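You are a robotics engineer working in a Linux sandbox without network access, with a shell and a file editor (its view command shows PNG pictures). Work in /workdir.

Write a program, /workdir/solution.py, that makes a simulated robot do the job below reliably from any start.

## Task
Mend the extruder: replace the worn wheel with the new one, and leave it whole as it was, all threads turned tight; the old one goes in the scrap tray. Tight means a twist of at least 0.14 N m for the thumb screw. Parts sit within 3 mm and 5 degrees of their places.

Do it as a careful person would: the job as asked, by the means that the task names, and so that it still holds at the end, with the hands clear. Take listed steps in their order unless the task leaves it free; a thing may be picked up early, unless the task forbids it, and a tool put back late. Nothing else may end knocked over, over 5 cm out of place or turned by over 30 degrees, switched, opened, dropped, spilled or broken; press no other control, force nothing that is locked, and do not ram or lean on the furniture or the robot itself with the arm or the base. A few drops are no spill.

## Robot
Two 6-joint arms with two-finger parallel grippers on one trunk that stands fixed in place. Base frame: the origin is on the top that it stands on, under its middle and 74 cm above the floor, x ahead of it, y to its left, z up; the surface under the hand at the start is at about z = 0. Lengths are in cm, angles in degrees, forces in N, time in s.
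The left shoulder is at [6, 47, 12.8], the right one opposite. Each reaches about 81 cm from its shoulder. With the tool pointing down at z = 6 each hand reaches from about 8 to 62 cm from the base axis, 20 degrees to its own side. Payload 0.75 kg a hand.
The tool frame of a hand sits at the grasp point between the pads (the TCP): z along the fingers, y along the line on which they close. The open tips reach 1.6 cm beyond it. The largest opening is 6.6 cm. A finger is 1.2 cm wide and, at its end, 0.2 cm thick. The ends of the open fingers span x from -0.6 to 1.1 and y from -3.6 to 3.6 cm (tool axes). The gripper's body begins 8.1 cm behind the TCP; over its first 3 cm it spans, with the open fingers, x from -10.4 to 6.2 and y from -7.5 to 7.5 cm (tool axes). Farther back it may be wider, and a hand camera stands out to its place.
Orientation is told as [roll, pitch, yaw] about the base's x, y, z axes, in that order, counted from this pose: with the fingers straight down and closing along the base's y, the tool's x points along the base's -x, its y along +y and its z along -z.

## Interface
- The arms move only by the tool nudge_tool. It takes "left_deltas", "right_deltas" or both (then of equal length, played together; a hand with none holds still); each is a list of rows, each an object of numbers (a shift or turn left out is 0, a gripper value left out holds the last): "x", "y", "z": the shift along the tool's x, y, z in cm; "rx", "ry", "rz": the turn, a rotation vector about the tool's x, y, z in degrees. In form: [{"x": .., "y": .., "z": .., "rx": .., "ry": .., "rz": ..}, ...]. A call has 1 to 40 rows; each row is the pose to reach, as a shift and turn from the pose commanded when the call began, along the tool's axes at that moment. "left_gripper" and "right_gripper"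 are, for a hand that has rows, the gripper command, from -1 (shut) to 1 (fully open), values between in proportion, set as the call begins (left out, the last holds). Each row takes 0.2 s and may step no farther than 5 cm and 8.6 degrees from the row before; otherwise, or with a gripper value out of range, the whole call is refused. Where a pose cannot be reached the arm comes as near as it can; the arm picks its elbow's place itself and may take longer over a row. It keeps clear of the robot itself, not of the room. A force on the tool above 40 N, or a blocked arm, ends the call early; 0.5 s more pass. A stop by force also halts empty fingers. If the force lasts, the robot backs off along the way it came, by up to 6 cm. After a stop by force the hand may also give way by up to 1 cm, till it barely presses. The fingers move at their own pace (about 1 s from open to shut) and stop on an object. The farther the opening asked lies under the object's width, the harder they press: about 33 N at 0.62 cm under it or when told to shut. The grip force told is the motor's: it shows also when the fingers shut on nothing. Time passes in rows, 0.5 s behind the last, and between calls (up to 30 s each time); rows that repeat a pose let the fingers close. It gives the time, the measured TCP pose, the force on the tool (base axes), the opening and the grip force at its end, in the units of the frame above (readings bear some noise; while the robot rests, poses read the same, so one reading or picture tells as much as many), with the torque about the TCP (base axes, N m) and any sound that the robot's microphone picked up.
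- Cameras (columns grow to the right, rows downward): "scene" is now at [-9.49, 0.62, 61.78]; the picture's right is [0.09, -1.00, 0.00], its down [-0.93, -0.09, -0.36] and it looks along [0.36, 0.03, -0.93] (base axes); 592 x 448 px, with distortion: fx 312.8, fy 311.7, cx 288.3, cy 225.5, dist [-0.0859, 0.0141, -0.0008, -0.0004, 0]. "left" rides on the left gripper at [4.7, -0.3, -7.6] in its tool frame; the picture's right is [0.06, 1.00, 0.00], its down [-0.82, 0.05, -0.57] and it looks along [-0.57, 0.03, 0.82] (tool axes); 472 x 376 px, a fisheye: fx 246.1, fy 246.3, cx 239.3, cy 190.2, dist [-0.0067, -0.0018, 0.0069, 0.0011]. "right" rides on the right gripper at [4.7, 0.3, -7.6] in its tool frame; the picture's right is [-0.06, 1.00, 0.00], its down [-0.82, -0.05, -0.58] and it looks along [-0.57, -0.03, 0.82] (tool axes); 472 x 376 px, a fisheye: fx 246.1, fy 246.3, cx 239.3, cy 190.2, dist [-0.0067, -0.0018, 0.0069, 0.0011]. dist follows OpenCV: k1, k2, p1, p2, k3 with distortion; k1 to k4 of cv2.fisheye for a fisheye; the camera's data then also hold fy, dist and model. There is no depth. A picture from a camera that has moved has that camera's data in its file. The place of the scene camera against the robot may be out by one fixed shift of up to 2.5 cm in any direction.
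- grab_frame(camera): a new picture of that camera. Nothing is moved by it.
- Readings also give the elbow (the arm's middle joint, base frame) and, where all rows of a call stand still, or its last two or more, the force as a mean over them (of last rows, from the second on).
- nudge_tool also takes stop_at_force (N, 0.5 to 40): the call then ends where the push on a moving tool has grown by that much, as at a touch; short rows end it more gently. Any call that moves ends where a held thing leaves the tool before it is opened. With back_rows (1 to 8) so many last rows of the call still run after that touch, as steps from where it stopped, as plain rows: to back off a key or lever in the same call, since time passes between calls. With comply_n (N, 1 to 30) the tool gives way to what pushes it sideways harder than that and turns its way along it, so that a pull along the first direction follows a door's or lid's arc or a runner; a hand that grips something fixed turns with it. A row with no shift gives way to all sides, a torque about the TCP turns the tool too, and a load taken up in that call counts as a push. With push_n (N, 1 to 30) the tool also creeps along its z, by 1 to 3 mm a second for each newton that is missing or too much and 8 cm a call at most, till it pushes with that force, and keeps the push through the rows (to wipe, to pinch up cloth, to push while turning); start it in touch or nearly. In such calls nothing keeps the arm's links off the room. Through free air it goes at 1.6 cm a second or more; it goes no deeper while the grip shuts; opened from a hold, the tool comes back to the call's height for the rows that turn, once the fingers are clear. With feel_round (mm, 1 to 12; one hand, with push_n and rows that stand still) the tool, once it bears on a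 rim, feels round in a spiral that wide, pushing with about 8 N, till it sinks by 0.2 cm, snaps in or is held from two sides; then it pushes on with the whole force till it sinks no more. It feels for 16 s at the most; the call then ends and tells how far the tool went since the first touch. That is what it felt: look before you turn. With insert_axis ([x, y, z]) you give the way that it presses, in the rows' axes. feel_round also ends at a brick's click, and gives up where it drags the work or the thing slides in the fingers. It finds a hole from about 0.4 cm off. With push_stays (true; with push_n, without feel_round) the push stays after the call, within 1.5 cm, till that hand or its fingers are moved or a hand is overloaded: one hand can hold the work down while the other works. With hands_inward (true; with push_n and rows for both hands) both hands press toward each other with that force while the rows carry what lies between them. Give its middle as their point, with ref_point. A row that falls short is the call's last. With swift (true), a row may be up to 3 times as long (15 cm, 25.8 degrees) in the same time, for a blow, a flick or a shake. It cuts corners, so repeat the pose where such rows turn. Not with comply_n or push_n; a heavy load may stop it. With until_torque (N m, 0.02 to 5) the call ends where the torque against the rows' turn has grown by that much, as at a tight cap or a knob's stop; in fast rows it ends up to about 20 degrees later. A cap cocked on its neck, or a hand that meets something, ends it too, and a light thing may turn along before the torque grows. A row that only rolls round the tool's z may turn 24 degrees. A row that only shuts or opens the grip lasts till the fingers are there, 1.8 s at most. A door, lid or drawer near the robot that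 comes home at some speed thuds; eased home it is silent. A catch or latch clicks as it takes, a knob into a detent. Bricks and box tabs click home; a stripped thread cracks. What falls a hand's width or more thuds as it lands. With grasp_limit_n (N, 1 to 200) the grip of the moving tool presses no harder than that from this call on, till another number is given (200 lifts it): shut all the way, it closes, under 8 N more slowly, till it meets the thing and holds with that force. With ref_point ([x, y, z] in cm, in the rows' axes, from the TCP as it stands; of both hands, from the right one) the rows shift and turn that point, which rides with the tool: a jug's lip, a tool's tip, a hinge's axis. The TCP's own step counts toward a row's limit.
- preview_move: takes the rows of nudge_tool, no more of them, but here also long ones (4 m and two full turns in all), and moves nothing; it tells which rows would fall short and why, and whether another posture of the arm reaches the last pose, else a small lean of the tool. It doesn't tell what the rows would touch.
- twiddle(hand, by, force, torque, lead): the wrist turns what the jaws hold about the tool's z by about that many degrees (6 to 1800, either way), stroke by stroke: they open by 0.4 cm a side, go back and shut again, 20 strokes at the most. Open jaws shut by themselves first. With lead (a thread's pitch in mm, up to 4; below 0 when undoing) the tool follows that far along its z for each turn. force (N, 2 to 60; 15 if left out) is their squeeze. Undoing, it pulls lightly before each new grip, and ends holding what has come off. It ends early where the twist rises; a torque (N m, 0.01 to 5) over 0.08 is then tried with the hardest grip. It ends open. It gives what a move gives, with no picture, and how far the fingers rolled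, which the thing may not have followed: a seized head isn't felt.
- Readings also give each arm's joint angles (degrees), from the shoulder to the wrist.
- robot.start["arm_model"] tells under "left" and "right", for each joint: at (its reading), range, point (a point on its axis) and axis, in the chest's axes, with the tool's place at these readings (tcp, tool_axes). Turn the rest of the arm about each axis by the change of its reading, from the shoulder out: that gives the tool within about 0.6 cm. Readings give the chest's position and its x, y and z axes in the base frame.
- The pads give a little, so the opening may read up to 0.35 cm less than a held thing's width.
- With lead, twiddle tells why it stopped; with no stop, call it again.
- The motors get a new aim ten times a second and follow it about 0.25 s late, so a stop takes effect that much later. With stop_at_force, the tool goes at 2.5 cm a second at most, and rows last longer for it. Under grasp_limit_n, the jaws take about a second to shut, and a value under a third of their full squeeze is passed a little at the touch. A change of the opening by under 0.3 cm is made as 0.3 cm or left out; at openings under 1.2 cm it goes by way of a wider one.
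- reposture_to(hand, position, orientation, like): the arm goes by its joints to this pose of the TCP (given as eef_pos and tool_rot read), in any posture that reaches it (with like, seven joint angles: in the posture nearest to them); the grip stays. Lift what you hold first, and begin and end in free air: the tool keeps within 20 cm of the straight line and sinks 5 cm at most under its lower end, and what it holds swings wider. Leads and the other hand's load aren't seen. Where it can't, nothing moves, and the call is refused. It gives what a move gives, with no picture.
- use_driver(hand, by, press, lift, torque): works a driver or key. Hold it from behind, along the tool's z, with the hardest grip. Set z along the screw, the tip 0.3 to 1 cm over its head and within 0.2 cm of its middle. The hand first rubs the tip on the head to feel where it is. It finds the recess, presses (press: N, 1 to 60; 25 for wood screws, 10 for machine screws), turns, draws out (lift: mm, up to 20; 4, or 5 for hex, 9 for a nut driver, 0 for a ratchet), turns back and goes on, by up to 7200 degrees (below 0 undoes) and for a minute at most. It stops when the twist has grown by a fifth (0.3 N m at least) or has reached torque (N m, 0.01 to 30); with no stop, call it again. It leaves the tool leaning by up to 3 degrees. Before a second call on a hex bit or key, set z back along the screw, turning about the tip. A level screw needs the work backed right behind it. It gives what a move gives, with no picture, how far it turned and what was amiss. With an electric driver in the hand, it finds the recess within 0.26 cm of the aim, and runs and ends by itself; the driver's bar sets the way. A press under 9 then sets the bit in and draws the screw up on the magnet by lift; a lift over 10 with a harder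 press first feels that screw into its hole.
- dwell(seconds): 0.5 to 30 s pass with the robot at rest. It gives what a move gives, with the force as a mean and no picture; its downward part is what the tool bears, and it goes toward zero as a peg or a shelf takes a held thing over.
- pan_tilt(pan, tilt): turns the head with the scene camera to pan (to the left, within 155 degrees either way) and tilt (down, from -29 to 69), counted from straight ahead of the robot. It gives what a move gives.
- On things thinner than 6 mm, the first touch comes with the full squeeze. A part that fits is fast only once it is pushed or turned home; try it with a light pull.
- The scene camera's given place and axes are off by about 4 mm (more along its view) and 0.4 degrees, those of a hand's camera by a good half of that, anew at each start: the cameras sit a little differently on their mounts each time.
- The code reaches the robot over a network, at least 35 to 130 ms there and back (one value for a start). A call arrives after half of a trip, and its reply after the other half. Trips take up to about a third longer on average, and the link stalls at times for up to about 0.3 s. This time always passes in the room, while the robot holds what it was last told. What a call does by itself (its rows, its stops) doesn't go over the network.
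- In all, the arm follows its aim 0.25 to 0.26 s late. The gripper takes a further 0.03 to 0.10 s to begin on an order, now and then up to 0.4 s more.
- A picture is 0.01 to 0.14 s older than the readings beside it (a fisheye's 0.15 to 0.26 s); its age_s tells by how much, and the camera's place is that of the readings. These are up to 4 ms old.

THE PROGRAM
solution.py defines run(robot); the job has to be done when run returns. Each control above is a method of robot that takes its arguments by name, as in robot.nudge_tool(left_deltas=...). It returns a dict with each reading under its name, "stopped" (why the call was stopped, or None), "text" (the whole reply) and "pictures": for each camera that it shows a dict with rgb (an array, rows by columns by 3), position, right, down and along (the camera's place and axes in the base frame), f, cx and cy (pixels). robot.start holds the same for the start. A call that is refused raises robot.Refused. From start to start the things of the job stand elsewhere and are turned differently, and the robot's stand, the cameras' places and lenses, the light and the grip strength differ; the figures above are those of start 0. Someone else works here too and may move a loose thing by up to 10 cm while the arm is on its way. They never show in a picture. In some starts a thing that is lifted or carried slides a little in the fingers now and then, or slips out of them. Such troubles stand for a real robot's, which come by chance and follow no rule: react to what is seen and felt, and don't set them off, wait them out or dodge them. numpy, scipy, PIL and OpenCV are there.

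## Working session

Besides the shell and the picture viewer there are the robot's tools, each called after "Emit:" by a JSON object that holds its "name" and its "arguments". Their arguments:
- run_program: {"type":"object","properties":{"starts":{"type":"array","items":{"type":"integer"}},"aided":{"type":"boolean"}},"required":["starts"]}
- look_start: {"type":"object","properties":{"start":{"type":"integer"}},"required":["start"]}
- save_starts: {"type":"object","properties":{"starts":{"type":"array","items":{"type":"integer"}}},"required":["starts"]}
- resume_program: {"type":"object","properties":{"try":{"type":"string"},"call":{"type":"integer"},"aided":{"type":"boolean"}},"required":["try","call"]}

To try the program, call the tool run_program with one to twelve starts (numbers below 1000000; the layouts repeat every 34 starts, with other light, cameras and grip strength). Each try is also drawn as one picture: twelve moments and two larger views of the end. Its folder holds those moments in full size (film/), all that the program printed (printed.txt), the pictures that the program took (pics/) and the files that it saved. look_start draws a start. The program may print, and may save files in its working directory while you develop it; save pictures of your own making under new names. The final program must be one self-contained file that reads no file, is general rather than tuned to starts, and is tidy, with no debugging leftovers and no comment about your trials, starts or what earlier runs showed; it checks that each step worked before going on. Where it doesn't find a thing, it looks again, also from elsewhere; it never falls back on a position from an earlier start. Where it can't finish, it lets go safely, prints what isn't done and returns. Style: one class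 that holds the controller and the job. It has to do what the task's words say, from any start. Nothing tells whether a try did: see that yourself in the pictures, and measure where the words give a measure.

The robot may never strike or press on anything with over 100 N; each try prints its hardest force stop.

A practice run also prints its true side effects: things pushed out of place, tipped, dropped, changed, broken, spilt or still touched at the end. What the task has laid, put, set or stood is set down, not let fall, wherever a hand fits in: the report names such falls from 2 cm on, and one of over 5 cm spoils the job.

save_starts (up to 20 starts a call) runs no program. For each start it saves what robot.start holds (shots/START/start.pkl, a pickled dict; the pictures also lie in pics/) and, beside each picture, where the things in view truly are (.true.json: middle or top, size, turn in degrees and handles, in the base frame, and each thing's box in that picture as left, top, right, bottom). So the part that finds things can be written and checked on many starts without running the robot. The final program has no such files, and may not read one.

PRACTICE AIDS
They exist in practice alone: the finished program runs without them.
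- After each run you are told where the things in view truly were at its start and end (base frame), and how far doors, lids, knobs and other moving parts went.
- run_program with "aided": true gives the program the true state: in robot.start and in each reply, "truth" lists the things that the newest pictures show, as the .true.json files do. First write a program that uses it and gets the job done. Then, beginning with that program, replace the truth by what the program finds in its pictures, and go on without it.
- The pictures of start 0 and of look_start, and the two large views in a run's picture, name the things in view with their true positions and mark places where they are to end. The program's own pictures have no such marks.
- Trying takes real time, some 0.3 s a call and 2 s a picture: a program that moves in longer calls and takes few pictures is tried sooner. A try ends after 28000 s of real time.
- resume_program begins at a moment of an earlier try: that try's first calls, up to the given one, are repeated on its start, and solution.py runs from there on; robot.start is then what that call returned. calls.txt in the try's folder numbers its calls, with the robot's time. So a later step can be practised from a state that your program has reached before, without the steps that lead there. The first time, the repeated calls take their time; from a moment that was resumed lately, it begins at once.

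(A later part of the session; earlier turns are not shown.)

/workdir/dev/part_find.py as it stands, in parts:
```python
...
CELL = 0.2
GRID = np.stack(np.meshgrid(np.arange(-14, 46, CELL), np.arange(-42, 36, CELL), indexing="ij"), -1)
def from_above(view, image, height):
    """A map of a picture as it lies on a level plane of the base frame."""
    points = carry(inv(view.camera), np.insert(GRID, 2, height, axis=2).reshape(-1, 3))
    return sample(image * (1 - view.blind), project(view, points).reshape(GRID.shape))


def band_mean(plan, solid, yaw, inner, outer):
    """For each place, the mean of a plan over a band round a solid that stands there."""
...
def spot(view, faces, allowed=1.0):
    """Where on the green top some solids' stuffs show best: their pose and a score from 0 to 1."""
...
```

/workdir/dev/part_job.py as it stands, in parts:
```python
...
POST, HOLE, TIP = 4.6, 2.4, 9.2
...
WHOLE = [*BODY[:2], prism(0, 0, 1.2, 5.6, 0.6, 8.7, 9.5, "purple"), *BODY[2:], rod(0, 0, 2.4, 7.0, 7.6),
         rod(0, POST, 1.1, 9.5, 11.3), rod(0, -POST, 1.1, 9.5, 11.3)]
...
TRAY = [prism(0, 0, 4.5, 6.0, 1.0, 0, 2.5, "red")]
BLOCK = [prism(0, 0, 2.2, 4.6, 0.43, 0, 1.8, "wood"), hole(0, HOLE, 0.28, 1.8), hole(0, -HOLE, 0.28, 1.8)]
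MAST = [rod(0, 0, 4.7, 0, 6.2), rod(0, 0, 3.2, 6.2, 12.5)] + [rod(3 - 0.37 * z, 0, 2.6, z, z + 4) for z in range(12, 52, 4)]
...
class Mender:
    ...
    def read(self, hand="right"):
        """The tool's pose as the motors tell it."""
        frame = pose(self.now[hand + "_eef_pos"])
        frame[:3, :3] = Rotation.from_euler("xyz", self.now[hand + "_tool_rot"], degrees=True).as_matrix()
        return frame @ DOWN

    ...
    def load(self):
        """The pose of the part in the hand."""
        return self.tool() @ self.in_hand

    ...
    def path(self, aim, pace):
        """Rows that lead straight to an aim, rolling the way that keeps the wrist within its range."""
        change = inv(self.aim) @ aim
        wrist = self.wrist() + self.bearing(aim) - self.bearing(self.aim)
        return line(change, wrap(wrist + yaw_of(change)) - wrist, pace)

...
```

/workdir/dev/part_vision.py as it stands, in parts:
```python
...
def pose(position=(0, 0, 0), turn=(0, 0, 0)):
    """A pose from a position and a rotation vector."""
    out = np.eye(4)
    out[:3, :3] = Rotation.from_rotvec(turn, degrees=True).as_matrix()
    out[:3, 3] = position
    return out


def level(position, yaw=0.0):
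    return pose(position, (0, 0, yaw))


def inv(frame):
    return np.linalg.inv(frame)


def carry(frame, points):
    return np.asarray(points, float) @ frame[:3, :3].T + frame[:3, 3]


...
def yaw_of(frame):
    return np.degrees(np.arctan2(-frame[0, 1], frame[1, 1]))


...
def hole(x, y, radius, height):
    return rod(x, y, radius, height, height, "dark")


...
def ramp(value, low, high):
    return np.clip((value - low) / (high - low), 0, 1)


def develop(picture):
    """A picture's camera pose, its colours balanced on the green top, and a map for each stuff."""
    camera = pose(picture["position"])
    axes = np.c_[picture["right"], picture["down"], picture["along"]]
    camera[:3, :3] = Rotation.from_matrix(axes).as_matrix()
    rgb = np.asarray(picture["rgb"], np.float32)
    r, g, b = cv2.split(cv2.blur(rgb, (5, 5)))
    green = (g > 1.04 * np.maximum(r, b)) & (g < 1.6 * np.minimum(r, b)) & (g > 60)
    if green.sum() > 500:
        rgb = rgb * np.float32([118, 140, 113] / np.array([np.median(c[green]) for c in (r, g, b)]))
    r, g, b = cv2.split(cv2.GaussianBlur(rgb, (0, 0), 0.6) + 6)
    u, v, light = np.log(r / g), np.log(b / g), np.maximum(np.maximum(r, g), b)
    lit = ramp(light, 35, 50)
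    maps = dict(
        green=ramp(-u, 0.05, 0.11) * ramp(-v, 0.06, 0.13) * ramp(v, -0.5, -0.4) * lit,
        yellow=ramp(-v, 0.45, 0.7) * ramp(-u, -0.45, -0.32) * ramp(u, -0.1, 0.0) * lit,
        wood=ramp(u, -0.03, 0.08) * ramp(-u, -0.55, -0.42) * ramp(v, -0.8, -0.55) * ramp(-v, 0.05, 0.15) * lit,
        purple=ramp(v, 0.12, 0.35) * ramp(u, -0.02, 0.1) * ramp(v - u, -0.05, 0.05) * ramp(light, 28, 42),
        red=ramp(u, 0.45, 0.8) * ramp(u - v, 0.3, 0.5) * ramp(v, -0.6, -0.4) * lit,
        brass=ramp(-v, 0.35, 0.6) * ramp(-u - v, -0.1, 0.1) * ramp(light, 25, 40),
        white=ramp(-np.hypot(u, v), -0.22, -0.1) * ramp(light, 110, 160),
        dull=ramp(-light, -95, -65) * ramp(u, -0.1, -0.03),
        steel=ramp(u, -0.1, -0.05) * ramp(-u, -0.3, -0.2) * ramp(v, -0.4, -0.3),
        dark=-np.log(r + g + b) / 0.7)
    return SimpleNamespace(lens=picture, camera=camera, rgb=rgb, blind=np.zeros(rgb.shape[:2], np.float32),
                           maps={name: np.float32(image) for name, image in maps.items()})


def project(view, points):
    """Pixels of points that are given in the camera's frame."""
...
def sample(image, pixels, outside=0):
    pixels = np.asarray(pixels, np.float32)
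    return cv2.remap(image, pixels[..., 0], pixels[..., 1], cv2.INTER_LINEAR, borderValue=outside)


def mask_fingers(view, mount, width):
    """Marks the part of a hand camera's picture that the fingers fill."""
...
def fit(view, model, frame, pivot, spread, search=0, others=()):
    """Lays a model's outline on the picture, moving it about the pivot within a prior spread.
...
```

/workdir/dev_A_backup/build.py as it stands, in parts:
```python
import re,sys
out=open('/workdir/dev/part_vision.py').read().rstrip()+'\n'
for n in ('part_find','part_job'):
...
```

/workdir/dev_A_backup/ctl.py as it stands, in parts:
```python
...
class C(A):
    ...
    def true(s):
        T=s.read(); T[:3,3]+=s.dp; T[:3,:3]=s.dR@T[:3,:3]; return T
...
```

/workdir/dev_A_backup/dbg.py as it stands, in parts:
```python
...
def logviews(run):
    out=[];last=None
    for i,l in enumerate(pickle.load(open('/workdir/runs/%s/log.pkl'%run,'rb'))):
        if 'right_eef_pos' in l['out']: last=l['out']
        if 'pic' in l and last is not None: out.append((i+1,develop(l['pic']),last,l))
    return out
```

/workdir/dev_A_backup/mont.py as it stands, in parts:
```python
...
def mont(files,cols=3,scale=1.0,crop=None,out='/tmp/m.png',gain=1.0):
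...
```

```bash
cd /workdir; sed -n 420,800p dev/part_job.py; cat dev/dbg.py dev/mont.py dev/showlog.py; cat solution.py
```

```text
        options = []
        for cost, turn, tilt in stances:
            frame = turn @ resting(part, tilt)
            outline = carry(frame, np.insert(footprint(part.model[0], 1.0)[0], 2, 0.3, axis=1))
            for x, y in np.mgrid[2:28:2, -34:6:2].reshape(2, -1).T:
                place = pose((x, y, 0)) @ frame
                goals = [place @ inv(self.in_hand)] + [raised(place @ hold(part, PICK_LEAN - tilt), 0.5)] * bool(tilt)
                options.append((cost + 20 * max(3.5 - self.clearance(outline + (x, y, 0), part).min(), 0)
                                + np.linalg.norm((x, y) - self.extruder.frame[:2, 3]) / 2, goals, place))
        return self.choose(options, part.opening, part)

    # ------------------------------------------------------------ handling

    def close_on(self, part):
        self.play([np.eye(4)] * 2, 0)
        if not self.holds(part):
            part.lost = True
            self.grip(part.opening)
            raise RuntimeError(f"the fingers missed the {part.name}")
        self.held, self.in_hand = part, inv(self.tool()) @ part.frame

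    def let_go(self):
        part, self.held = self.held, None
        part.frame = place_in(part.socket) if part.socket else self.load()
        self.grip(part.opening)

    def draw_off(self):
        """Lifts the held part straight up out of its socket."""
        part = self.held
        for _ in range(10):
            if self.load()[2, 3] > part.socket.mouth + 0.7:
                part.last_socket, part.socket = part.socket, None
                return
            axis = place_in(part.socket, self.load()[2, 3] + 0.8)
            self.step(level(axis[:3, 3], yaw_of(self.load())) @ inv(self.in_hand))
            if self.force()[2] < -16:
                break
        self.step(raised(self.tool(), -0.3))
        self.let_go()
        raise RuntimeError(f"the {part.name} does not come off")

    def take_off(self, part):
        socket = part.socket
        goal = place_in(socket) @ hold(part)
        above = raised(goal, socket.mouth - socket.seat + 0.8)
        self.over(goal, opening=part.opening)
        self.orient(socket.host)
        self.go(raised(above, 0.6))
        self.orient(socket.host)
        self.settle(raised(goal, 1.2), 0.12)
        self.settle(goal)
        part.frame = place_in(socket)
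        self.close_on(part)
        self.draw_off()

    def approach(self, part):
        """Brings the open hand high over a part on the top, following it if it has moved. Gives the hold."""
        if part.frame is None:
            self.seek(part)
        for _ in range(4):
            rest, free = resting(part, part.tilt), part.tilt % 180 == 0 and part is not self.bridge
            yaws = range(0, 360, 15) if free else (0,) if part in self.screws else (0, 180)
            options = []
            for lean in (PICK_LEAN, 20, 0, -20) if part.tilt else (0, 15, -15, 30, -30):
                grasp = hold_on_top(part, lean)
                for known in (ground(part) @ level(0, yaw) for yaw in yaws):
                    cost = abs(wrap(yaw_of(known))) / 30 + abs(lean - part.tilt) / 2
                    options.append((cost, [known @ rest @ grasp], (known @ rest, grasp)))
            known, grasp = self.choose(options, part.opening + 0.6, part)
            part.frame = known
            self.over(known @ grasp, opening=part.opening + 0.6)
            self.seek(part)
            if np.linalg.norm(gap(part.frame, known)[:2]) < 1.8 and np.linalg.norm(gap(self.tool(), known @ grasp)[:2]) < 3:
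                return grasp
        raise RuntimeError(f"the {part.name} does not stay in place")

    def take_up(self, part):
        grasp = self.approach(part)
        self.go(raised(part.frame @ grasp, 4.5))
        self.follow(part, 24)
        self.settle(raised(part.frame @ grasp, 2.2), 0.15)
        self.follow(part)
        if part is self.wheel or part.tilt:
            self.feel_top(part, grasp)
        self.settle(part.frame @ grasp)
        self.follow(part, 8)
        self.settle(part.frame @ grasp, 0.1)
        self.close_on(part)
        spread = (0.3, 0.3, 0, 0, 0, 2 * (part is self.bridge))
        self.in_hand = inv(self.tool()) @ self.refine(self.look(), part, spread, 8, ground(part)).frame

    def feel_top(self, part, grasp):
        """Touches the top beside a part with the fingertips, which tells how far the part is from the camera."""
        self.settle(raised(part.frame @ grasp, 0.6), 0.15)
        if self.press(lambda z: raised(part.frame @ grasp, z), -1.8) <= -1.8:
            raise RuntimeError("the fingers do not meet the top")
        height = carry(self.tool(), finger_corners(0, 0))[:, 2].min()
        part.frame = raised(part.frame, height - ground(part)[2, 3])
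        self.step(part.frame @ grasp)
        self.follow(part)

    def fetch(self, part, lean=35):
        """Gets a part into the hand, leaning no more than this against its axis."""
        for _ in range(5):
            if self.held is not part:
                (self.take_off if part.socket else self.take_up)(part)
            if tilt_of(DOWN @ self.in_hand) < lean:
                return
            self.set_down(self.free_place(part))
            self.locate(part)
        raise RuntimeError(f"the {part.name} does not come upright")

    def set_down(self, place):
        part, goal = self.held, place @ inv(self.in_hand)
        self.over(goal)
        self.go(raised(goal, 2.6))
        self.settle(raised(goal, 1.4), 0.2)
        if abs(self.press(lambda z: raised(goal, z), -1.2)) > 1.1:
            raise RuntimeError(f"the place for the {part.name} is not bare")
        self.let_go()
        part.frame, part.tilt = place, min((0, *part.tilts), key=lambda tilt: abs(tilt - tilt_of(place)))

    def thread(self, part, socket):
        """Pecks the held part into the mouth of a socket, correcting the aim after each miss."""
        turn = self.choose([(abs(turn), [place_in(socket, socket.mouth) @ level(0, turn) @ inv(self.in_hand)], turn)
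                            for turn in (0, 180)], part.opening, *self.things)
        offset = np.zeros(2)

        def goal_at(height):
            return place_in(socket, height) @ level((*offset, 0), turn) @ inv(self.in_hand)

        self.over(goal_at(socket.mouth))
        self.orient(socket.host)
        self.go(goal_at(socket.mouth + 1.6))
        part.last_socket = socket
        for offset in PECKS:
            self.settle(goal_at(socket.mouth + 0.9), 0.15, 2)
            self.watch_load(self.orient(socket.host))
            self.settle(goal_at(socket.mouth + 0.8), 0.06)
            if self.press(goal_at, socket.mouth - 0.35) <= socket.mouth - 0.35:
                offset, part.socket = carry(inv(place_in(socket)), self.load()[:3, 3])[:2], socket
                return goal_at
            self.step(goal_at(socket.mouth + 1.1))
        raise RuntimeError(f"the {part.name} does not go into its place")

    def watch_load(self, view):
        """Measures how the bridge or the gear sits in the fingers."""
        if self.held in (self.bridge, self.gear):
            spread = (0.1, 0.15, 0.15, 2, 1, 1) if self.held is self.bridge else (0.05, 0.15, 0.02, 0, 0, 0)
            self.in_hand = inv(self.tool()) @ self.refine(view, self.held, spread, 8).frame

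    def mesh(self, goal_at):
        """Turns the gear a little under a light push till its teeth drop between the pinion's."""
        floor = self.gear.home.seat + 0.3
        for _ in range(8):
            if self.press(goal_at, floor) <= floor:
                return
            self.steer(self.aim @ self.in_hand @ level(0, 2.5) @ inv(self.in_hand))
            self.in_hand = self.in_hand @ level(0, -2.5)

    def put(self, part, socket):
        """Takes a part from where it is and lets it down in a socket."""
        self.fetch(part, 55 if part in self.screws else 35)
        goal_at = self.thread(part, socket)
        if part is self.gear:
            self.mesh(goal_at)
        if self.press(goal_at, socket.seat - 0.3, 12) > socket.seat + 0.3:
            raise RuntimeError(f"the {part.name} does not go down to its seat")
        self.let_go()
        part.tilt = 0

    def locate(self, part):
        """Finds a part that has fallen, and how it lies."""
        raise RuntimeError("lost")

    # ------------------------------------------------------------ thumb screws

    def reach_screw(self, screw):
        goal = place_in(screw.home, SCREW_GRIP) @ level(0, 90) @ DOWN
        self.over(goal, opening=screw.opening)
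        self.orient(self.extruder)
        self.go(raised(goal, 2.0))
        self.settle(raised(goal, 0.5), 0.15)
        self.orient(self.extruder)
        self.settle(goal, 0.06)
        return goal[:3, 3]

    def pinch(self, screw, centre, wrist, about=0.0):
        """Rolls the open hand to a wrist angle and shuts it on the screw's head."""
        self.roll(wrist - self.wrist())
        self.settle(level(centre, yaw_of(self.tool())) @ DOWN @ pose((-about, 0, 0)), 0.08, 4)
        self.play([np.eye(4)] * 2, 0)
        if not self.holds(screw):
            screw.lost = True
            self.grip(screw.opening)
            raise RuntimeError(f"the fingers missed the head of the {screw.name}")

    def undo(self, screw):
        centre = self.reach_screw(screw)
        for k in range(6):
            self.pinch(screw, centre + 0.05 * k * UP, WRIST)
            self.roll(-2 * WRIST, -0.07)
            self.grip(screw.opening)
        screw.turned = 0
        self.roll(-self.wrist())

    def turn_in(self, screw, centre):
        """One stroke of the wrist, bit by bit. Gives False as soon as the screw resists."""
        self.pinch(screw, centre, -WRIST)
        free = True
        while free and self.wrist() < WRIST - 20:
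            self.roll(32, 0.01)
            screw.turned += 32
            free = self.now["right_torque"][2] < 0.13 and np.linalg.norm(self.force()[:2]) < 14
        self.grip(screw.opening)
        return free

    def nip(self, screw, centre):
        """Turns a seated screw on till the pads slip on its head. Gives the twist."""
        self.pinch(screw, centre - 0.05 * UP, -25, 0.15)
        twists = []
        while len(twists) < 12 and np.linalg.norm(self.force()[:2]) < 20:
            self.roll(4, about=0.15)
            twists.append(self.now["right_torque"][2])
        self.grip(screw.opening)
        return np.convolve(twists + [0, 0, 0], np.ones(3) / 3, "valid").max()

    # ------------------------------------------------------------ the job

    def find_extruder(self):
        """Finds the extruder from the head, then from the hand; the hand's finding sets the frame."""
        self.rise(34)
        self.park_left()
        self.park()
        self.calibrate()
        self.head_shift, self.error = np.zeros(3), np.zeros(6)
        for pan in (0, -25, 25):
            view = self.look_from_head(pan)
            rough = spot(view, WHOLE[:3])
            if rough.score > 0.2:
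                break
        else:
            raise RuntimeError("the extruder is not to be seen")
        for _ in range(2):
            start = inv(view.camera) @ rough.frame
            rough.frame = view.camera @ fit(view, WHOLE, start, start, (1, 1, 1, 0, 0, 4), 6).frame
        yaw = yaw_of(rough.frame)
        self.go(level((*rough.frame[:2, 3], 19), yaw + 90) @ DOWN, 4.6)
        view = self.look()
        near = spot(view, WHOLE[:3], np.linalg.norm(GRID - rough.frame[:2, 3], axis=2) < 8)
        if near.score < 0.1:
            raise RuntimeError("the hand does not see the extruder")
        found = SimpleNamespace(frame=inv(view.camera) @ level(near.frame[:3, 3], yaw + wrap(yaw_of(near.frame) - yaw, 180)))
        for _ in range(3):
            found = fit(view, WHOLE, found.frame, found.frame, (1, 1, 1, 4, 4, 4), 12)
        if found.share < 0.6:
            raise RuntimeError("the extruder's outline is not clear")
        seen = view.camera @ found.frame

        def upright(x):
            return level((*(seen[:2, 3] + x), 0), yaw)

        def errors(x):
            return np.linalg.solve(self.jacobian(), gap(upright(x) @ inv(seen) @ self.read(), self.read()))

        slopes = np.stack([errors(e) - errors(np.zeros(2)) for e in np.eye(2)], 1)
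        best = np.linalg.lstsq(slopes, -errors(np.zeros(2)), rcond=None)[0]
        self.extruder.frame, self.error = upright(best), errors(best)
        self.head_shift = self.extruder.frame[:3, 3] - rough.frame[:3, 3]
        for part in (self.bridge, self.gear, self.worn, *self.screws):
            part.socket, part.frame = part.home, place_in(part.home)

    def survey(self):
        """Maps the loose things and all else that stands on the top."""
        self.park()
        view = self.look_from_head()
        self.room = np.ones(GRID.shape[:2])
        for item in (self.tray, self.block, self.wheel):
            self.sight(view, item)
        strange = (from_above(view, view.maps["green"], 0) < 0.3) & (self.in_sight(view, 1.5) > 0.5)
        strange = cv2.morphologyEx(np.uint8(strange), cv2.MORPH_OPEN, np.ones((13, 13)))
        self.room = cv2.distanceTransform(1 - strange, cv2.DIST_L2, 5) * CELL
        self.over(self.extruder.frame @ hold(self.bridge))
        for item in (self.tray, self.block, self.wheel):
            if item.frame is None:
                self.seek(item)

    def take_out(self, screw):
        if screw.turned:
            self.undo(screw)
        if screw.socket or self.held is screw:
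            self.put(screw, screw.stand)

    def set_aside(self, part):
        if part.socket or self.held is part:
            self.fetch(part)
            self.set_down(self.free_place(part))

    def scrap(self):
        self.fetch(self.worn, 181)
        self.rise()
        for _ in range(4):
            known, options = self.tray.frame, []
            for x, y in np.mgrid[-1:2, -1:2].reshape(2, -1).T * (1.2, 2.2):
                for yaw, lean in np.mgrid[-45:46:45, 0:46:15].reshape(2, -1).T:
                    turned = level(carry(known, (x, y, 0)), yaw) @ hold(self.worn, -lean) @ self.in_hand
                    place = raised(turned, 0.4 - lowest(self.worn, turned))
                    options.append((np.hypot(x, y) / 2 + abs(yaw) / 20 + lean / 4, [place @ inv(self.in_hand)], place))
            place = self.choose(options, self.worn.opening, self.tray, self.worn)
            self.over(place @ inv(self.in_hand))
            found = self.refine(self.look(), self.tray, (1, 1, 0, 0, 0, 4), 24)
            if found.share > 0.4 and found.count > 40:
                self.tray.frame = found.frame
                self.set_down(found.frame @ inv(known) @ place)
                return
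            self.seek(self.tray)
        raise RuntimeError("the tray does not stay in place")

    def tighten(self, screw):
        if screw.socket is not screw.home:
            self.put(screw, screw.home)
        centre = self.reach_screw(screw)
        while screw.turned < 2600:
            height = max(0.15 - screw.turned / 6000, 0)
            if not self.turn_in(screw, centre + height * UP) and self.nip(screw, centre) > 0.22:
                break
        if not 900 < screw.turned < 2600:
            self.undo(screw)
            self.take_off(screw)
            raise RuntimeError(f"the {screw.name} does not take its thread")

    def recover(self):
        """Gets the hand up again and finds what has been lost."""
        part = self.held
        if part and not self.holds(part):
            part.lost, self.held = True, None
        elif part and part.socket:
            self.draw_off()
        self.rise()
        for item in self.things:
            if item.lost:
                self.locate(item)

    def withdraw(self):
        """Sets down what the hand still holds and takes it away."""
        if self.held:
            self.set_down(self.free_place(self.held))
        self.park()

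    def attempt(self, name, action, *arguments):
        for tries in range(4):
            try:
                if tries:
                    self.recover()
                action(*arguments)
                return True
            except (RuntimeError, self.robot.Refused) as trouble:
                print(f"{name}: {trouble}")
        return False

    def mend(self):
        steps = [("find the extruder", self.find_extruder), ("look over the top", self.survey),
                 *((f"take out the {screw.name}", self.take_out, screw) for screw in self.screws),
                 *((f"take off the {part.name}", self.set_aside, part) for part in (self.bridge, self.gear)),
                 ("put the worn wheel in the tray", self.scrap),
                 *((f"fit the {part.name}", self.put, part, part.home)
                   for part in (self.wheel, self.gear, self.bridge, *self.screws)),
                 *((f"tighten the {screw.name}", self.tighten, screw) for screw in self.screws)]
        while steps and self.attempt(*steps[0]):
            steps.pop(0)
        self.attempt("take the hand away", self.withdraw)
        print("Not done: " + ", ".join(step[0] for step in steps) if steps else "The extruder is mended.")


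def run(robot):
    Mender(robot).mend()
import cv2,numpy as np,pickle,sys
sys.path.insert(0,'/workdir/dev')
from part_vision import *
from mont import mont
np.set_printoptions(precision=2,suppress=True,linewidth=170)
def draw(v,items,s=3,gain=1.2):
    im=cv2.resize(np.asarray(v.lens['rgb'])[:,:,::-1],None,fx=s,fy=s,interpolation=cv2.INTER_CUBIC)
    im=(255*(im/255.)**(1/gain)).astype(np.uint8)
    b=cv2.resize(v.blind,None,fx=s,fy=s)>.5; im[b]=im[b]*.8+(40,0,0)
    for it in items:
        model,frame=it[:2]
        pts,pixel,normal,st=silhouette(v,model,frame,it[2] if len(it)>2 else ())
        if len(pts)<2: continue
        offset,good=find_edges(v,pixel,normal,st,2)
        for p,n,o,g in zip(pixel,normal,offset,good):
            q=lambda a:tuple(int(round(t)) for t in (a+.5)*s-.5)
            c=g and abs(o)<1
            cv2.circle(im,q(p),1,(0,255,0) if c else ((0,0,255) if g else (255,0,0)),-1)
            if g and not c: cv2.line(im,q(p),q(p+n*o),(0,0,255),1)
    return im
def readpose(o,h='right'):
    T=pose(o[h+'_eef_pos']); T[:3,:3]=Rotation.from_euler('xyz',o[h+'_tool_rot'],degrees=True).as_matrix(); return T@DOWN
def logviews(run):
    out=[];last=None
    for i,l in enumerate(pickle.load(open('/workdir/runs/%s/log.pkl'%run,'rb'))):
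        if 'right_eef_pos' in l['out']: last=l['out']
        if 'pic' in l and last is not None: out.append((i+1,develop(l['pic']),last,l))
    return out
import cv2,sys,numpy as np,glob,os
def mont(files,cols=3,scale=1.0,crop=None,out='/tmp/m.png',gain=1.0):
    ims=[]
    for f in files:
        im=cv2.imread(f) if isinstance(f,str) else f
        if crop: im=im[crop[1]:crop[3],crop[0]:crop[2]]
        im=cv2.resize(im,None,fx=scale,fy=scale,interpolation=cv2.INTER_CUBIC)
        if gain!=1: im=(255*(im/255.)**(1/gain)).astype(np.uint8)
        if isinstance(f,str): cv2.putText(im,os.path.basename(f)[:-4],(4,14),0,0.5,(255,255,0),1)
        ims.append(im)
    H=max(i.shape[0] for i in ims);W=max(i.shape[1] for i in ims)
    ims=[cv2.copyMakeBorder(i,0,H-i.shape[0],0,W-i.shape[1],0) for i in ims]
    while len(ims)%cols: ims.append(np.zeros_like(ims[0]))
    cv2.imwrite(out,np.vstack([np.hstack(ims[i:i+cols]) for i in range(0,len(ims),cols)]))
if __name__=='__main__':
    import argparse
    p=argparse.ArgumentParser();p.add_argument('f',nargs='+');p.add_argument('-c',type=int,default=3);p.add_argument('-s',type=float,default=1);p.add_argument('-x');p.add_argument('-o',default='/tmp/m.png');p.add_argument('-g',type=float,default=1)
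    a=p.parse_args();mont(a.f,a.c,a.s,[int(v) for v in a.x.split(',')] if a.x else None,a.o,a.g)
import pickle,sys,numpy as np
np.set_printoptions(precision=2,suppress=True,linewidth=200)
L=pickle.load(open('/workdir/runs/%s/log.pkl'%sys.argv[1],'rb'))
for i in range(int(sys.argv[2]),min(len(L),int(sys.argv[3]))):
    l=L[i];o=l['out']
    if 'right_eef_pos' not in o: print(i+1,l['name']); continue
    a=l.get('args',{})
    print(i+1,l['name'],len(a.get('right_deltas',[])),'t',o['t'],o['right_eef_pos'],o['right_tool_rot'],'w',o['right_gripper_width'],o['right_grasp_force'],'F',o['right_contact_force'],'q',o['right_joint angles'],o['stopped'] or '')
import sys,pickle; sys.path.insert(0,'/workdir/dev/snap/drop')
import job
import wrap as W
from job import *
def run(robot):
    D=W.instrument(job); d=D(robot); d.log=[]
    rng=np.random.default_rng(int(abs(robot.start['right_eef_pos'][1])*100))
    def drop(goal,lo=0.0):
        part=d.held; d.rise(); a=d.tool(); f=rng.uniform(lo,1)
        g=a.copy(); g[:2,3]+=(np.array(goal)-a[:2,3])*f*0.8; d.go(g)
        g[:2,3]+=(np.array(goal)-a[:2,3])*0.2
        d.held=None; part.frame=None
        path=d.path(d.aim_for(g),0.7)
        d.call('nudge_tool',right_deltas=d.rows(path+path[-1:]*2),right_gripper=0.2); d.aim=d.aim@path[-1]
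        d.p('DROP',part.name,g[:3,3]); print('drop',part.name,(g[:2,3]-(np.array(goal)-a[:2,3])*0.15).round(1),end='; ')
    try:
        d.find_extruder(); d.survey(); d.orient(d.extruder)
        for s in d.screws:
            d.undo(s); d.take_off(s); drop((18,-24),0.1)
        d.take_off(d.bridge); drop((4,-20) if rng.random()<.5 else (22,-6),0.3)
        d.take_off(d.gear); drop((4,-20) if rng.random()<.5 else (22,-10),0.2)
        d.take_off(d.worn); drop((12,12),0.2)
        try: d.take_up(d.wheel); drop((12,-6))
        except RuntimeError as e: print(e)
        d.rise(); d.over(d.extruder.frame@hold(d.bridge),22,3.0); d.orient(d.extruder); T=list(d.tr)
        d.park(); d.look_from_head(); T=list(d.tr)+[t for t in T if not any(t['name']==u['name'] and t.get('centre')==u.get('centre') for u in d.tr)]
        print()
        d.over(d.extruder.frame@hold(d.bridge),16); d.orient(d.extruder)
        for t in T:
            part={'thumb screw':d.screws[0],'new wheel':d.wheel,'worn wheel':d.worn,'reduction gear':d.gear}.get(t['name'])
            if t['name']=='extruder bridge' or part: print(t['name'],t['centre'],t['yaw'],t['tilt'],end='; ')
            if not part or t['centre'][2]>2.5 or part is d.gear and t['tilt']<10: continue
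            at=d.extruder.frame@level((t['centre'][0]-12,t['centre'][1]+6,0))
            try:
                for lean,heights in ((0,(16,7,5)),(40,(7,4))):
                    opts=[(abs(y)/30+rng.random()*3,[at@level(0,y)@raised(hold(d.wheel,lean),1.5)],y) for y in range(-180,180,30)]
                    y=d.choose(opts,3.8); g=at@level(0,y)@hold(d.wheel,lean)
                    d.over(g,opening=3.6)
                    for h in heights:
                        if h<16: d.go(raised(g,h-g[2,3]))
                        d.look(); d.log[-1]['target']=(t,lean,h)
            except RuntimeError as e: print(e,end='; ')
        d.park()
    finally: pickle.dump(d.log,open('log.pkl','wb'))
```

```bash
cd /workdir; ls runs | tail -30; cat runs/033_start10/detail.txt | head -40; ls runs/033_start10 runs/033_start10/pics | head -60
```

```text
029_start18
029_start19
029_start20
029_start21
029_start22
029_start23
029_start24
029_start25
029_start26
029_start27
029_start28
030_start24
031_start1
031_start5
032_start1
032_start22
032_start24
032_start33
033_start10
033_start13
033_start16
033_start17
033_start19
033_start2
033_start21
033_start26
033_start4
033_start5
033_start8
033_start9
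  15    22 extruder [11.31 -5.72  0.  ] -0.2065182861309864 err [ 1.41 -0.01 -0.24  0.68 -0.89 -1.39] shift [-2.44  0.29 -0.6 ] spot 0.36 fit 0.95 350 left [29.81, 47.69, 34.88]
  20    30 sight tray 0.84 [ 0.01 20.32  0.  ]
  20    30 sight screw block 0.39 [  5.95 -18.06   0.  ] TRUE [  6. -18.   0.] -90.0 0
  20    30 sight new wheel 0.91 [11.5  -4.04  0.  ] TRUE [11.3 -4.   0. ] -116.0 0
  22    36 sight screw block 0.26 [-23.32   0.63   0.  ] TRUE [  6. -18.   0.] -90.0 0
  24    39 sight screw block 0.21 [-23.32   1.63   0.  ] TRUE [  6. -18.   0.] -90.0 0
  28    46 sight screw block 0.20 [-23.09  -5.57   0.  ] TRUE [  6. -18.   0.] -90.0 0
  32    54 sight screw block 0.17 [-4.91 -2.1   0.  ] TRUE [  6. -18.   0.] -90.0 0
  36    60 sight screw block 0.16 [  5.93 -13.46   0.  ] TRUE [  6. -18.   0.] -90.0 0
  41    70 sight screw block 0.33 [-3.12  2.5   0.  ] TRUE [  6. -18.   0.] -90.0 0
  43    74 sight screw block 0.29 [-2.72  1.31  0.  ] TRUE [  6. -18.   0.] -90.0 0
  45    77 sight screw block 0.28 [  6.73 -13.46   0.  ] TRUE [  6. -18.   0.] -90.0 0
  49    85 sight screw block 0.23 [3.28 2.73 0.  ] TRUE [  6. -18.   0.] -90.0 0
  52    92 TEXT ['right hand out of reach, approached as far as the arm can: row 4 (row 4: joint 5 at its end (1 is at the shoulder); short by 2.4 cm and 0.0 degrees)']
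  53    92 sight screw block 0.26 [-23.16  13.63   0.  ] TRUE [  6. -18.   0.] -90.0 0
  57    99 sight screw block 0.26 [ 0.11 -5.48  0.  ] TRUE [  6. -18.   0.] -90.0 0
runs/033_start10:
calls.txt
detail.txt
film
film.png
log.pkl
pics
printed.txt
solution.py

runs/033_start10/pics:
000_left.json
000_left.png
000_right.json
000_right.png
000_scene.json
000_scene.png
007_right.json
007_right.png
010_right.json
010_right.png
012_right.json
012_right.png
015_scene.json
015_scene.png
017_right.json
017_right.png
024_scene.json
024_scene.png
027_right.json
027_right.png
029_right.json
029_right.png
034_right.json
034_right.png
039_right.json
039_right.png
044_right.json
044_right.png
050_scene.json
050_scene.png
052_right.json
052_right.png
055_right.json
055_right.png
060_right.json
060_right.png
065_right.json
065_right.png
070_right.json
070_right.png
```

```bash
cd /workdir; cat > /tmp/a.py <<'E'
import sys; sys.path.insert(0,'/workdir/dev')
from dbg import *
ims=[]
for run in ('033_start10','033_start16'):
    V=logviews(run)
    for i,v,o,l in V:
        if i in (20,22):
            ims.append(np.asarray(v.lens['rgb'])[:,:,::-1].copy()); ims.append(cv2.cvtColor(np.uint8(v.maps['wood']*255),8))
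mont(ims,4,0.8)
E
python3 /tmp/a.py; head -8 runs/033_start16/detail.txt
```

```text
  15    22 extruder [11.67 -5.81  0.  ] -0.09098407492160732 err [ 1.39 -0.02 -0.42 -1.61 -1.51 -1.35] shift [ 0.41 -0.16 -0.39] spot 0.33 fit 0.87 320 left [29.88, 47.69, 34.78]
  20    30 sight tray 0.83 [-0.1  20.41  0.  ]
  20    30 sight screw block 0.37 [  5.76 -18.38   0.  ] TRUE [  6. -18.   0.] -90.0 0
  20    30 sight new wheel 0.63 [16.12  4.63  0.  ] TRUE [16.3  4.6  0. ] -118.0 0
  22    36 sight screw block 0.10 [-23.48   3.77   0.  ] TRUE [  6. -18.   0.] -90.0 0
  24    39 sight screw block 0.12 [-23.68   5.77   0.  ] TRUE [  6. -18.   0.] -90.0 0
  28    45 sight screw block 0.20 [4.93 2.41 0.  ] TRUE [  6. -18.   0.] -90.0 0
  32    54 sight screw block 0.17 [-4.88  2.6   0.  ] TRUE [  6. -18.   0.] -90.0 0
```

View /tmp/m.png

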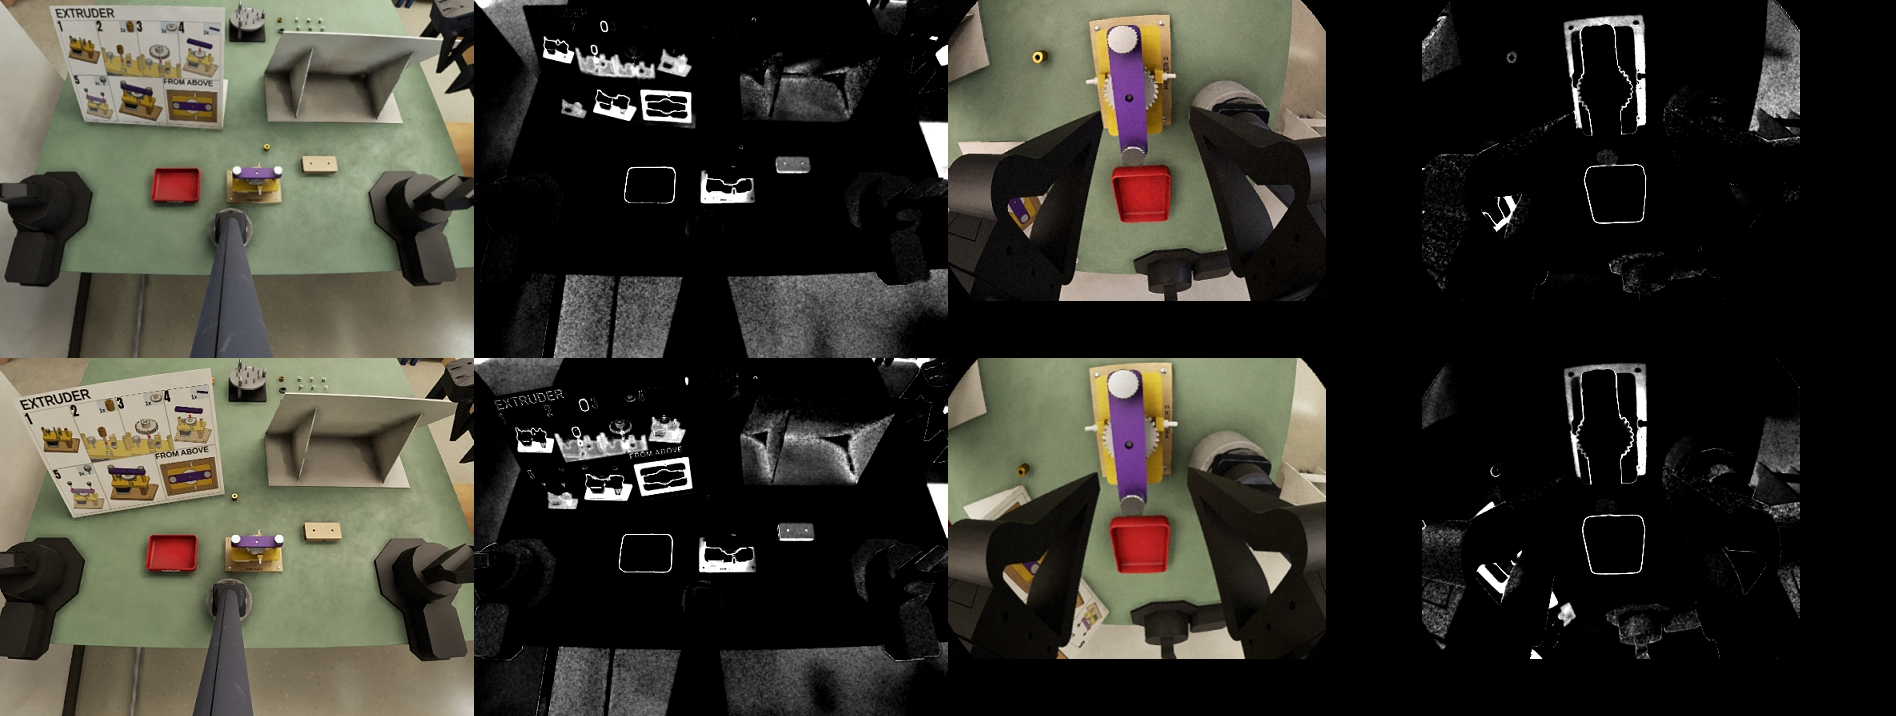

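```bash
cd /workdir; ls shots | tr '\n' ' '; ls shots/1 shots/1/pics; cat > /tmp/a.py <<'E'
import sys,json,glob; sys.path.insert(0,'/workdir/dev')
from dbg import *
def uv(v,P):
    px=project(v,carry(inv(v.camera),P))
    c=sample(v.rgb,px[None])[0]+6
    c=np.median(c,0); return np.log(c[0]/c[1]),np.log(c[2]/c[1]),c.max()
for s in sorted(map(int,__import__('os').listdir('shots'))):
    st=pickle.load(open(f'shots/{s}/start.pkl','rb'))
    v=develop(st['pictures']['scene'])
    T=json.load(open(f'shots/{s}/pics/000_scene.true.json'))
    T=T['things'] if isinstance(T,dict) else T
    b=[t for t in T if 'block' in t['name']]
    if not b: print(s,'none'); continue
    l,t,r,bb=b[0]['box']
    c=v.rgb[int(t+(bb-t)*.3):int(t+(bb-t)*.7),int(l+(r-l)*.2):int(l+(r-l)*.8)].reshape(-1,3)+6
    c=np.median(c,0); print(s,'%.3f %.3f %.0f'%(np.log(c[0]/c[1]),np.log(c[2]/c[1]),c.max()), np.median(np.asarray(v.lens['rgb'])[int(t+(bb-t)*.3):int(t+(bb-t)*.7),int(l+(r-l)*.2):int(l+(r-l)*.8)].reshape(-1,3),0))
E
python3 /tmp/a.py
```

```text
0 1 10 11 12 13 14 15 16 17 18 19 2 20 21 22 23 24 25 26 27 28 29 3 30 31 32 33 4 5 6 7 8 9 shots/1:
pics
start.pkl

shots/1/pics:
000_left.json
000_left.png
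000_left.true.json
000_right.json
000_right.png
000_right.true.json
000_scene.json
000_scene.png
000_scene.true.json
0 0.085 -0.281 235 [205. 178. 130.]
1 0.077 -0.263 225 [212. 189. 150.]
2 0.042 -0.213 221 [232. 200. 147.]
3 0.044 -0.248 200 [210. 192. 159.]
4 0.068 -0.260 215 [221. 199. 153.]
5 0.093 -0.274 227 [235. 200. 151.]
6 0.080 -0.295 249 [210.  182.5 128. ]
7 0.123 -0.304 245 [177.  149.5 103. ]
8 0.109 -0.312 248 [193. 174. 124.]
9 0.090 -0.285 230 [191. 169. 121.]
10 0.044 -0.217 223 [212. 193. 150.]
11 0.060 -0.258 240 [202.  179.5 137. ]
12 0.054 -0.172 254 [232. 196. 147.]
13 0.102 -0.303 255 [207. 178. 131.]
14 0.091 -0.245 231 [206. 184. 142.]
15 0.067 -0.274 239 [219. 186. 130.]
16 0.015 -0.203 204 [214. 191. 145.]
17 0.065 -0.271 237 [201. 180. 126.]
18 0.068 -0.268 236 [193. 183. 144.]
19 0.076 -0.271 237 [196. 172. 126.]
20 0.059 -0.206 244 [206. 184. 149.]
21 0.085 -0.293 223 [215. 184. 126.]
22 0.090 -0.279 247 [194. 168. 128.]
23 0.034 -0.208 222 [210. 192. 160.]
24 0.056 -0.203 219 [199. 178. 145.]
25 0.100 -0.295 236 [175. 157. 119.]
26 0.046 -0.229 222 [211. 188. 136.]
27 0.068 -0.247 259 [210. 191. 145.]
28 0.049 -0.220 215 [204. 189. 153.]
29 0.083 -0.262 232 [193.  178.5 137. ]
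30 0.029 -0.170 245 [236. 208. 158.]
31 0.104 -0.297 245 [195. 167. 113.]
32 0.092 -0.224 240 [203.5 186.  145. ]
33 0.062 -0.272 214 [200. 181. 130.]
```

```bash
cd /workdir; cat > /tmp/a.py <<'E'
import sys,json,glob; sys.path.insert(0,'/workdir/dev')
from dbg import *
import os
for run in sorted(os.listdir('runs')):
    if run[:3] not in('032','033') or not os.path.exists(f'runs/{run}/log.pkl'): continue
    rows=[]
    for i,v,o,l in logviews(run):
        if l['args']['camera']!='right' or l['mount'] is None or l['extruder'] is None: continue
        B=l['frames']['screw block'][0]
        if B is None: B=l['extruder']@level((6,-18,0))
        mask_fingers(v,l['mount'],o['right_gripper_width']); cam=l['tool']@l['mount']
        if np.linalg.norm(cam[:2,3]-B[:2,3])>12: continue
        P=carry(B,np.c_[np.mgrid[-1.2:1.3:.6,-3.5:3.6:.5].reshape(2,-1).T,np.full(75,1.8)])
        px=project(v,carry(inv(cam),P)); ok=sample(v.blind,px[None],1)[0]==0
        if ok.sum()<40: continue
        c=np.median(sample(v.rgb,px[None])[0][ok]+6,0)
        rows.append((np.log(c[0]/c[1]),np.log(c[2]/c[1]),c.max()))
    if rows: rows=np.array(rows); print(run,len(rows),np.percentile(rows,10,axis=0),np.median(rows,0),np.percentile(rows,90,axis=0))
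E
python3 /tmp/a.py
```

```text
032_start1 10 [  0.1   -0.37 189.16] [  0.13  -0.35 217.33] [  0.18  -0.3  234.38]
032_start22 11 [  0.12  -0.39 195.87] [  0.14  -0.37 215.6 ] [  0.17  -0.32 227.91]
032_start24 8 [  0.07  -0.37 167.26] [  0.09  -0.33 195.5 ] [  0.14  -0.29 208.06]
032_start33 4 [  0.08  -0.36 160.11] [  0.09  -0.35 210.05] [  0.14  -0.33 214.81]
033_start10 1 [  0.06  -0.3  211.17] [  0.06  -0.3  211.17] [  0.06  -0.3  211.17]
033_start13 4 [  0.14  -0.37 242.53] [  0.15  -0.34 278.4 ] [  0.17  -0.31 297.05]
033_start16 1 [  0.05  -0.29 195.36] [  0.05  -0.29 195.36] [  0.05  -0.29 195.36]
033_start17 5 [  0.07  -0.38 205.26] [  0.1   -0.34 231.52] [  0.17  -0.28 246.88]
033_start19 6 [  0.08  -0.41 224.45] [  0.12  -0.33 242.1 ] [  0.19  -0.27 245.9 ]
033_start2 3 [  0.05  -0.32 204.35] [  0.06  -0.28 210.02] [  0.09  -0.27 212.32]
033_start4 2 [  0.08  -0.32 237.31] [  0.09  -0.28 244.4 ] [  0.1   -0.25 251.49]
033_start5 3 [  0.08  -0.3  248.36] [  0.09  -0.25 261.13] [  0.11  -0.25 265.55]
033_start8 4 [  0.15  -0.42 234.46] [  0.16  -0.4  241.78] [  0.17  -0.36 256.27]
```

```bash
cd /workdir; python3 - <<'E'
p='dev/part_vision.py'; t=open(p).read()
t=t.replace('''        purple=ramp(v, 0.12''','''        pine=ramp(u, -0.09, -0.02) * ramp(-u, -0.45, -0.35) * ramp(v, -0.7, -0.55) * ramp(-v, 0.04, 0.12) * lit,
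        purple=ramp(v, 0.12''')
open(p,'w').write(t)
p='dev/part_job.py'; t=open(p).read()
t=t.replace('0, 1.8, "wood"), hole(0, HOLE','0, 1.8, "pine"), hole(0, HOLE')
open(p,'w').write(t)
E
cat > /tmp/a.py <<'E'
import sys,json,glob,os; sys.path.insert(0,'/workdir/dev')
from dbg import *
from part_job import *
out=[]
for s in range(34):
    st=pickle.load(open(f'shots/{s}/start.pkl','rb'))
    v=develop(st['pictures']['scene'])
    f=spot(v,BLOCK[:1]); g=spot(v,BLOCK[:1],np.linalg.norm(GRID-(18,-24),axis=2)>7)
    out.append('%d:%.2f/%.2f(%.0f)'%(s,f.score,g.score,np.linalg.norm(f.frame[:2,3]-(18,-24))))
print(*out)
for run in sorted(os.listdir('runs')):
    if run[:3] not in('032','033') or not os.path.exists(f'runs/{run}/log.pkl'): continue
    rows=[]
    for i,v,o,l in logviews(run):
        if l['args']['camera']!='right' or l['mount'] is None or l['extruder'] is None: continue
        B=l['frames']['screw block'][0]
        if B is None: B=l['extruder']@level((6,-18,0))
        mask_fingers(v,l['mount'],o['right_gripper_width']); cam=l['tool']@l['mount']; v.camera=cam
        if np.linalg.norm(l['tool'][:2,3]-B[:2,3])>5: continue
        r=[]
        for st in ('wood','pine'):
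            BLOCK[0].stuff=st
            f=fit(v,BLOCK,inv(cam)@B,inv(cam)@l['tool'],(1,1,1,3,3,3),10); r+=[f.share*100,f.count]
        rows.append('%d/%d>%d/%d'%tuple(r))
    print(run,*rows)
E
python3 /tmp/a.py
```

```text
0:0.47/0.47(62) 1:0.66/0.42(2) 2:0.54/0.41(1) 3:0.72/0.46(1) 4:0.61/0.44(2) 5:0.63/0.43(1) 6:0.75/0.47(1) 7:0.51/0.41(1) 8:0.62/0.39(2) 9:0.50/0.40(1) 10:0.63/0.43(2) 11:0.73/0.48(1) 12:0.42/0.42(34) 13:0.53/0.41(2) 14:0.56/0.38(2) 15:0.57/0.47(1) 16:0.68/0.38(1) 17:0.54/0.40(0) 18:0.73/0.38(1) 19:0.59/0.38(1) 20:0.65/0.38(2) 21:0.53/0.42(2) 22:0.54/0.38(1) 23:0.61/0.41(2) 24:0.64/0.38(1) 25:0.74/0.37(1) 26:0.70/0.37(1) 27:0.65/0.41(2) 28:0.71/0.44(2) 29:0.45/0.44(3) 30:0.55/0.47(1) 31:0.49/0.39(3) 32:0.61/0.47(2) 33:0.54/0.41(1)
032_start1 100/164>100/164 85/94>85/94 69/110>69/111 68/79>69/81 80/132>80/132 72/90>71/89 82/147>82/147 86/136>86/137
032_start22 100/164>100/164 84/93>84/93 76/112>76/113 74/89>77/92 80/132>80/132 73/90>73/90 80/143>80/143 88/135>88/135
032_start24 100/164>100/164 81/85>81/85 70/111>70/111 75/93>78/96 80/132>80/132 73/90>73/90 85/153>85/152 87/140>88/141
032_start33 100/164>100/164 88/97>88/97 80/127>80/127 72/85>76/89
033_start10 100/178>100/178
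033_start13
033_start16 91/162>100/178
033_start17
033_start19
033_start2
033_start21
033_start26
033_start4
033_start5
033_start8
033_start9
```

```bash
cd /workdir; cat > /tmp/a.py <<'E'
import sys,json,glob,os; sys.path.insert(0,'/workdir/dev')
from dbg import *
from part_job import *
for run in sorted(os.listdir('runs')):
    if run[:3] not in('029','032','033'): continue
    fs=sorted(glob.glob(f'runs/{run}/pics/*_scene.png'))[1:2]
    for f in fs:
        d=json.load(open(f[:-3]+'json')); 
        if 'rgb' not in d: d['rgb']=cv2.imread(f)[:,:,::-1]
        try: v=develop(d)
        except KeyError as e: print(d.keys()); raise
        e=spot(v,WHOLE[:3]); st=inv(v.camera)@e.frame; E=v.camera@fit(v,WHOLE,st,st,(1,1,1,0,0,4),6).frame
        v.camera=pose(np.array([12,-6,0])-E[:3,3])@v.camera
        f=spot(v,BLOCK[:1]); g=spot(v,BLOCK[:1],np.linalg.norm(GRID-(18,-24),axis=2)>7)
        print(run,'%.2f/%.2f(%.1f)'%(f.score,g.score,np.linalg.norm(f.frame[:2,3]-(18,-24))),g.frame[:2,3])
E
python3 /tmp/a.py
```

```text
029_start17 0.66/0.39(0.6) [-12.2  27.6]
029_start18 0.72/0.41(0.2) [-12.2  27.8]
029_start19 0.66/0.41(0.2) [-12. -37.]
029_start20 0.73/0.41(0.2) [-12.2  28.2]
029_start21 0.59/0.44(0.4) [-12.   28.2]
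029_start22 0.64/0.41(0.2) [-12.2  28.2]
029_start23 0.78/0.42(0.4) [-12.2  28.6]
029_start24 0.73/0.42(0.2) [-12. -37.]
029_start25 0.71/0.41(0.4) [-12.2  -8.4]
029_start26 0.65/0.43(0.2) [-12.   28.2]
029_start27 0.66/0.41(0.4) [-12.2  28.4]
029_start28 0.77/0.39(0.2) [-12.2  28.6]
032_start1 0.72/0.45(0.4) [-11.8  28.2]
032_start22 0.61/0.43(0.3) [-12.  28.]
032_start24 0.76/0.41(0.2) [-12. -37.]
032_start33 0.58/0.43(0.2) [-12.2  27. ]
033_start10 0.72/0.41(0.4) [-12.2  28. ]
033_start13 0.56/0.42(0.2) [-12.2  28.4]
033_start16 0.64/0.39(0.6) [-12.2  28.2]
033_start17 0.68/0.39(0.6) [-12.2  27.6]
033_start19 0.67/0.41(0.2) [-12.2  -9. ]
033_start2 0.66/0.42(0.2) [-12.2  27. ]
033_start21 0.61/0.44(0.4) [-12.   28.4]
033_start26 0.58/0.43(0.2) [-12.   28.4]
033_start4 0.76/0.43(0.4) [-12.   28.8]
033_start5 0.55/0.41(0.3) [-12.2  28. ]
033_start8 0.68/0.39(0.4) [-12.2 -37. ]
033_start9 0.59/0.43(0.3) [-12.  28.]
```

```bash
cd /workdir; cat > /tmp/a.py <<'E'
import sys,json,glob,os; sys.path.insert(0,'/workdir/dev')
from dbg import *
from part_job import *
ims=[]
for run in ('033_start5','033_start13','033_start16'):
    for i,v,o,l in logviews(run):
        if i==20:
            v.camera=pose(l['head_shift'])@v.camera
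            B=l['extruder']@level((6,-18,0)); c=project(v,carry(inv(v.camera),B[:3,3]))[0].astype(int)
            cr=lambda a:a[c[1]-35:c[1]+35,c[0]-45:c[0]+45]
            ims+=[cr(np.asarray(v.lens['rgb'])[:,:,::-1]).copy()]+[cv2.cvtColor(np.uint8(cr(v.maps[k])*255),8) for k in('pine','green')]
            f=spot(v,BLOCK[:1]); print(f.score)
            k=tuple(np.int32((f.frame[:2,3]-GRID[0,0])/CELL+.5)); yaw=yaw_of(f.frame)
            P=from_above(v,v.maps['pine'],1.2); G=from_above(v,v.maps['green'],0)
            print(band_mean(P,BLOCK[0],yaw,-9,0)[k],band_mean(P,BLOCK[0],yaw,.5,1.2)[k],band_mean(G,BLOCK[0],yaw,.6,2)[k])
mont(ims,3,4)
E
python3 /tmp/a.py
```

```text
0.31610206
0.53510934 0.0643154 0.5193327
0.54545075
0.9999489 0.24997231 0.7616656
0.6316527
0.99999785 0.1888408 0.77667165
```

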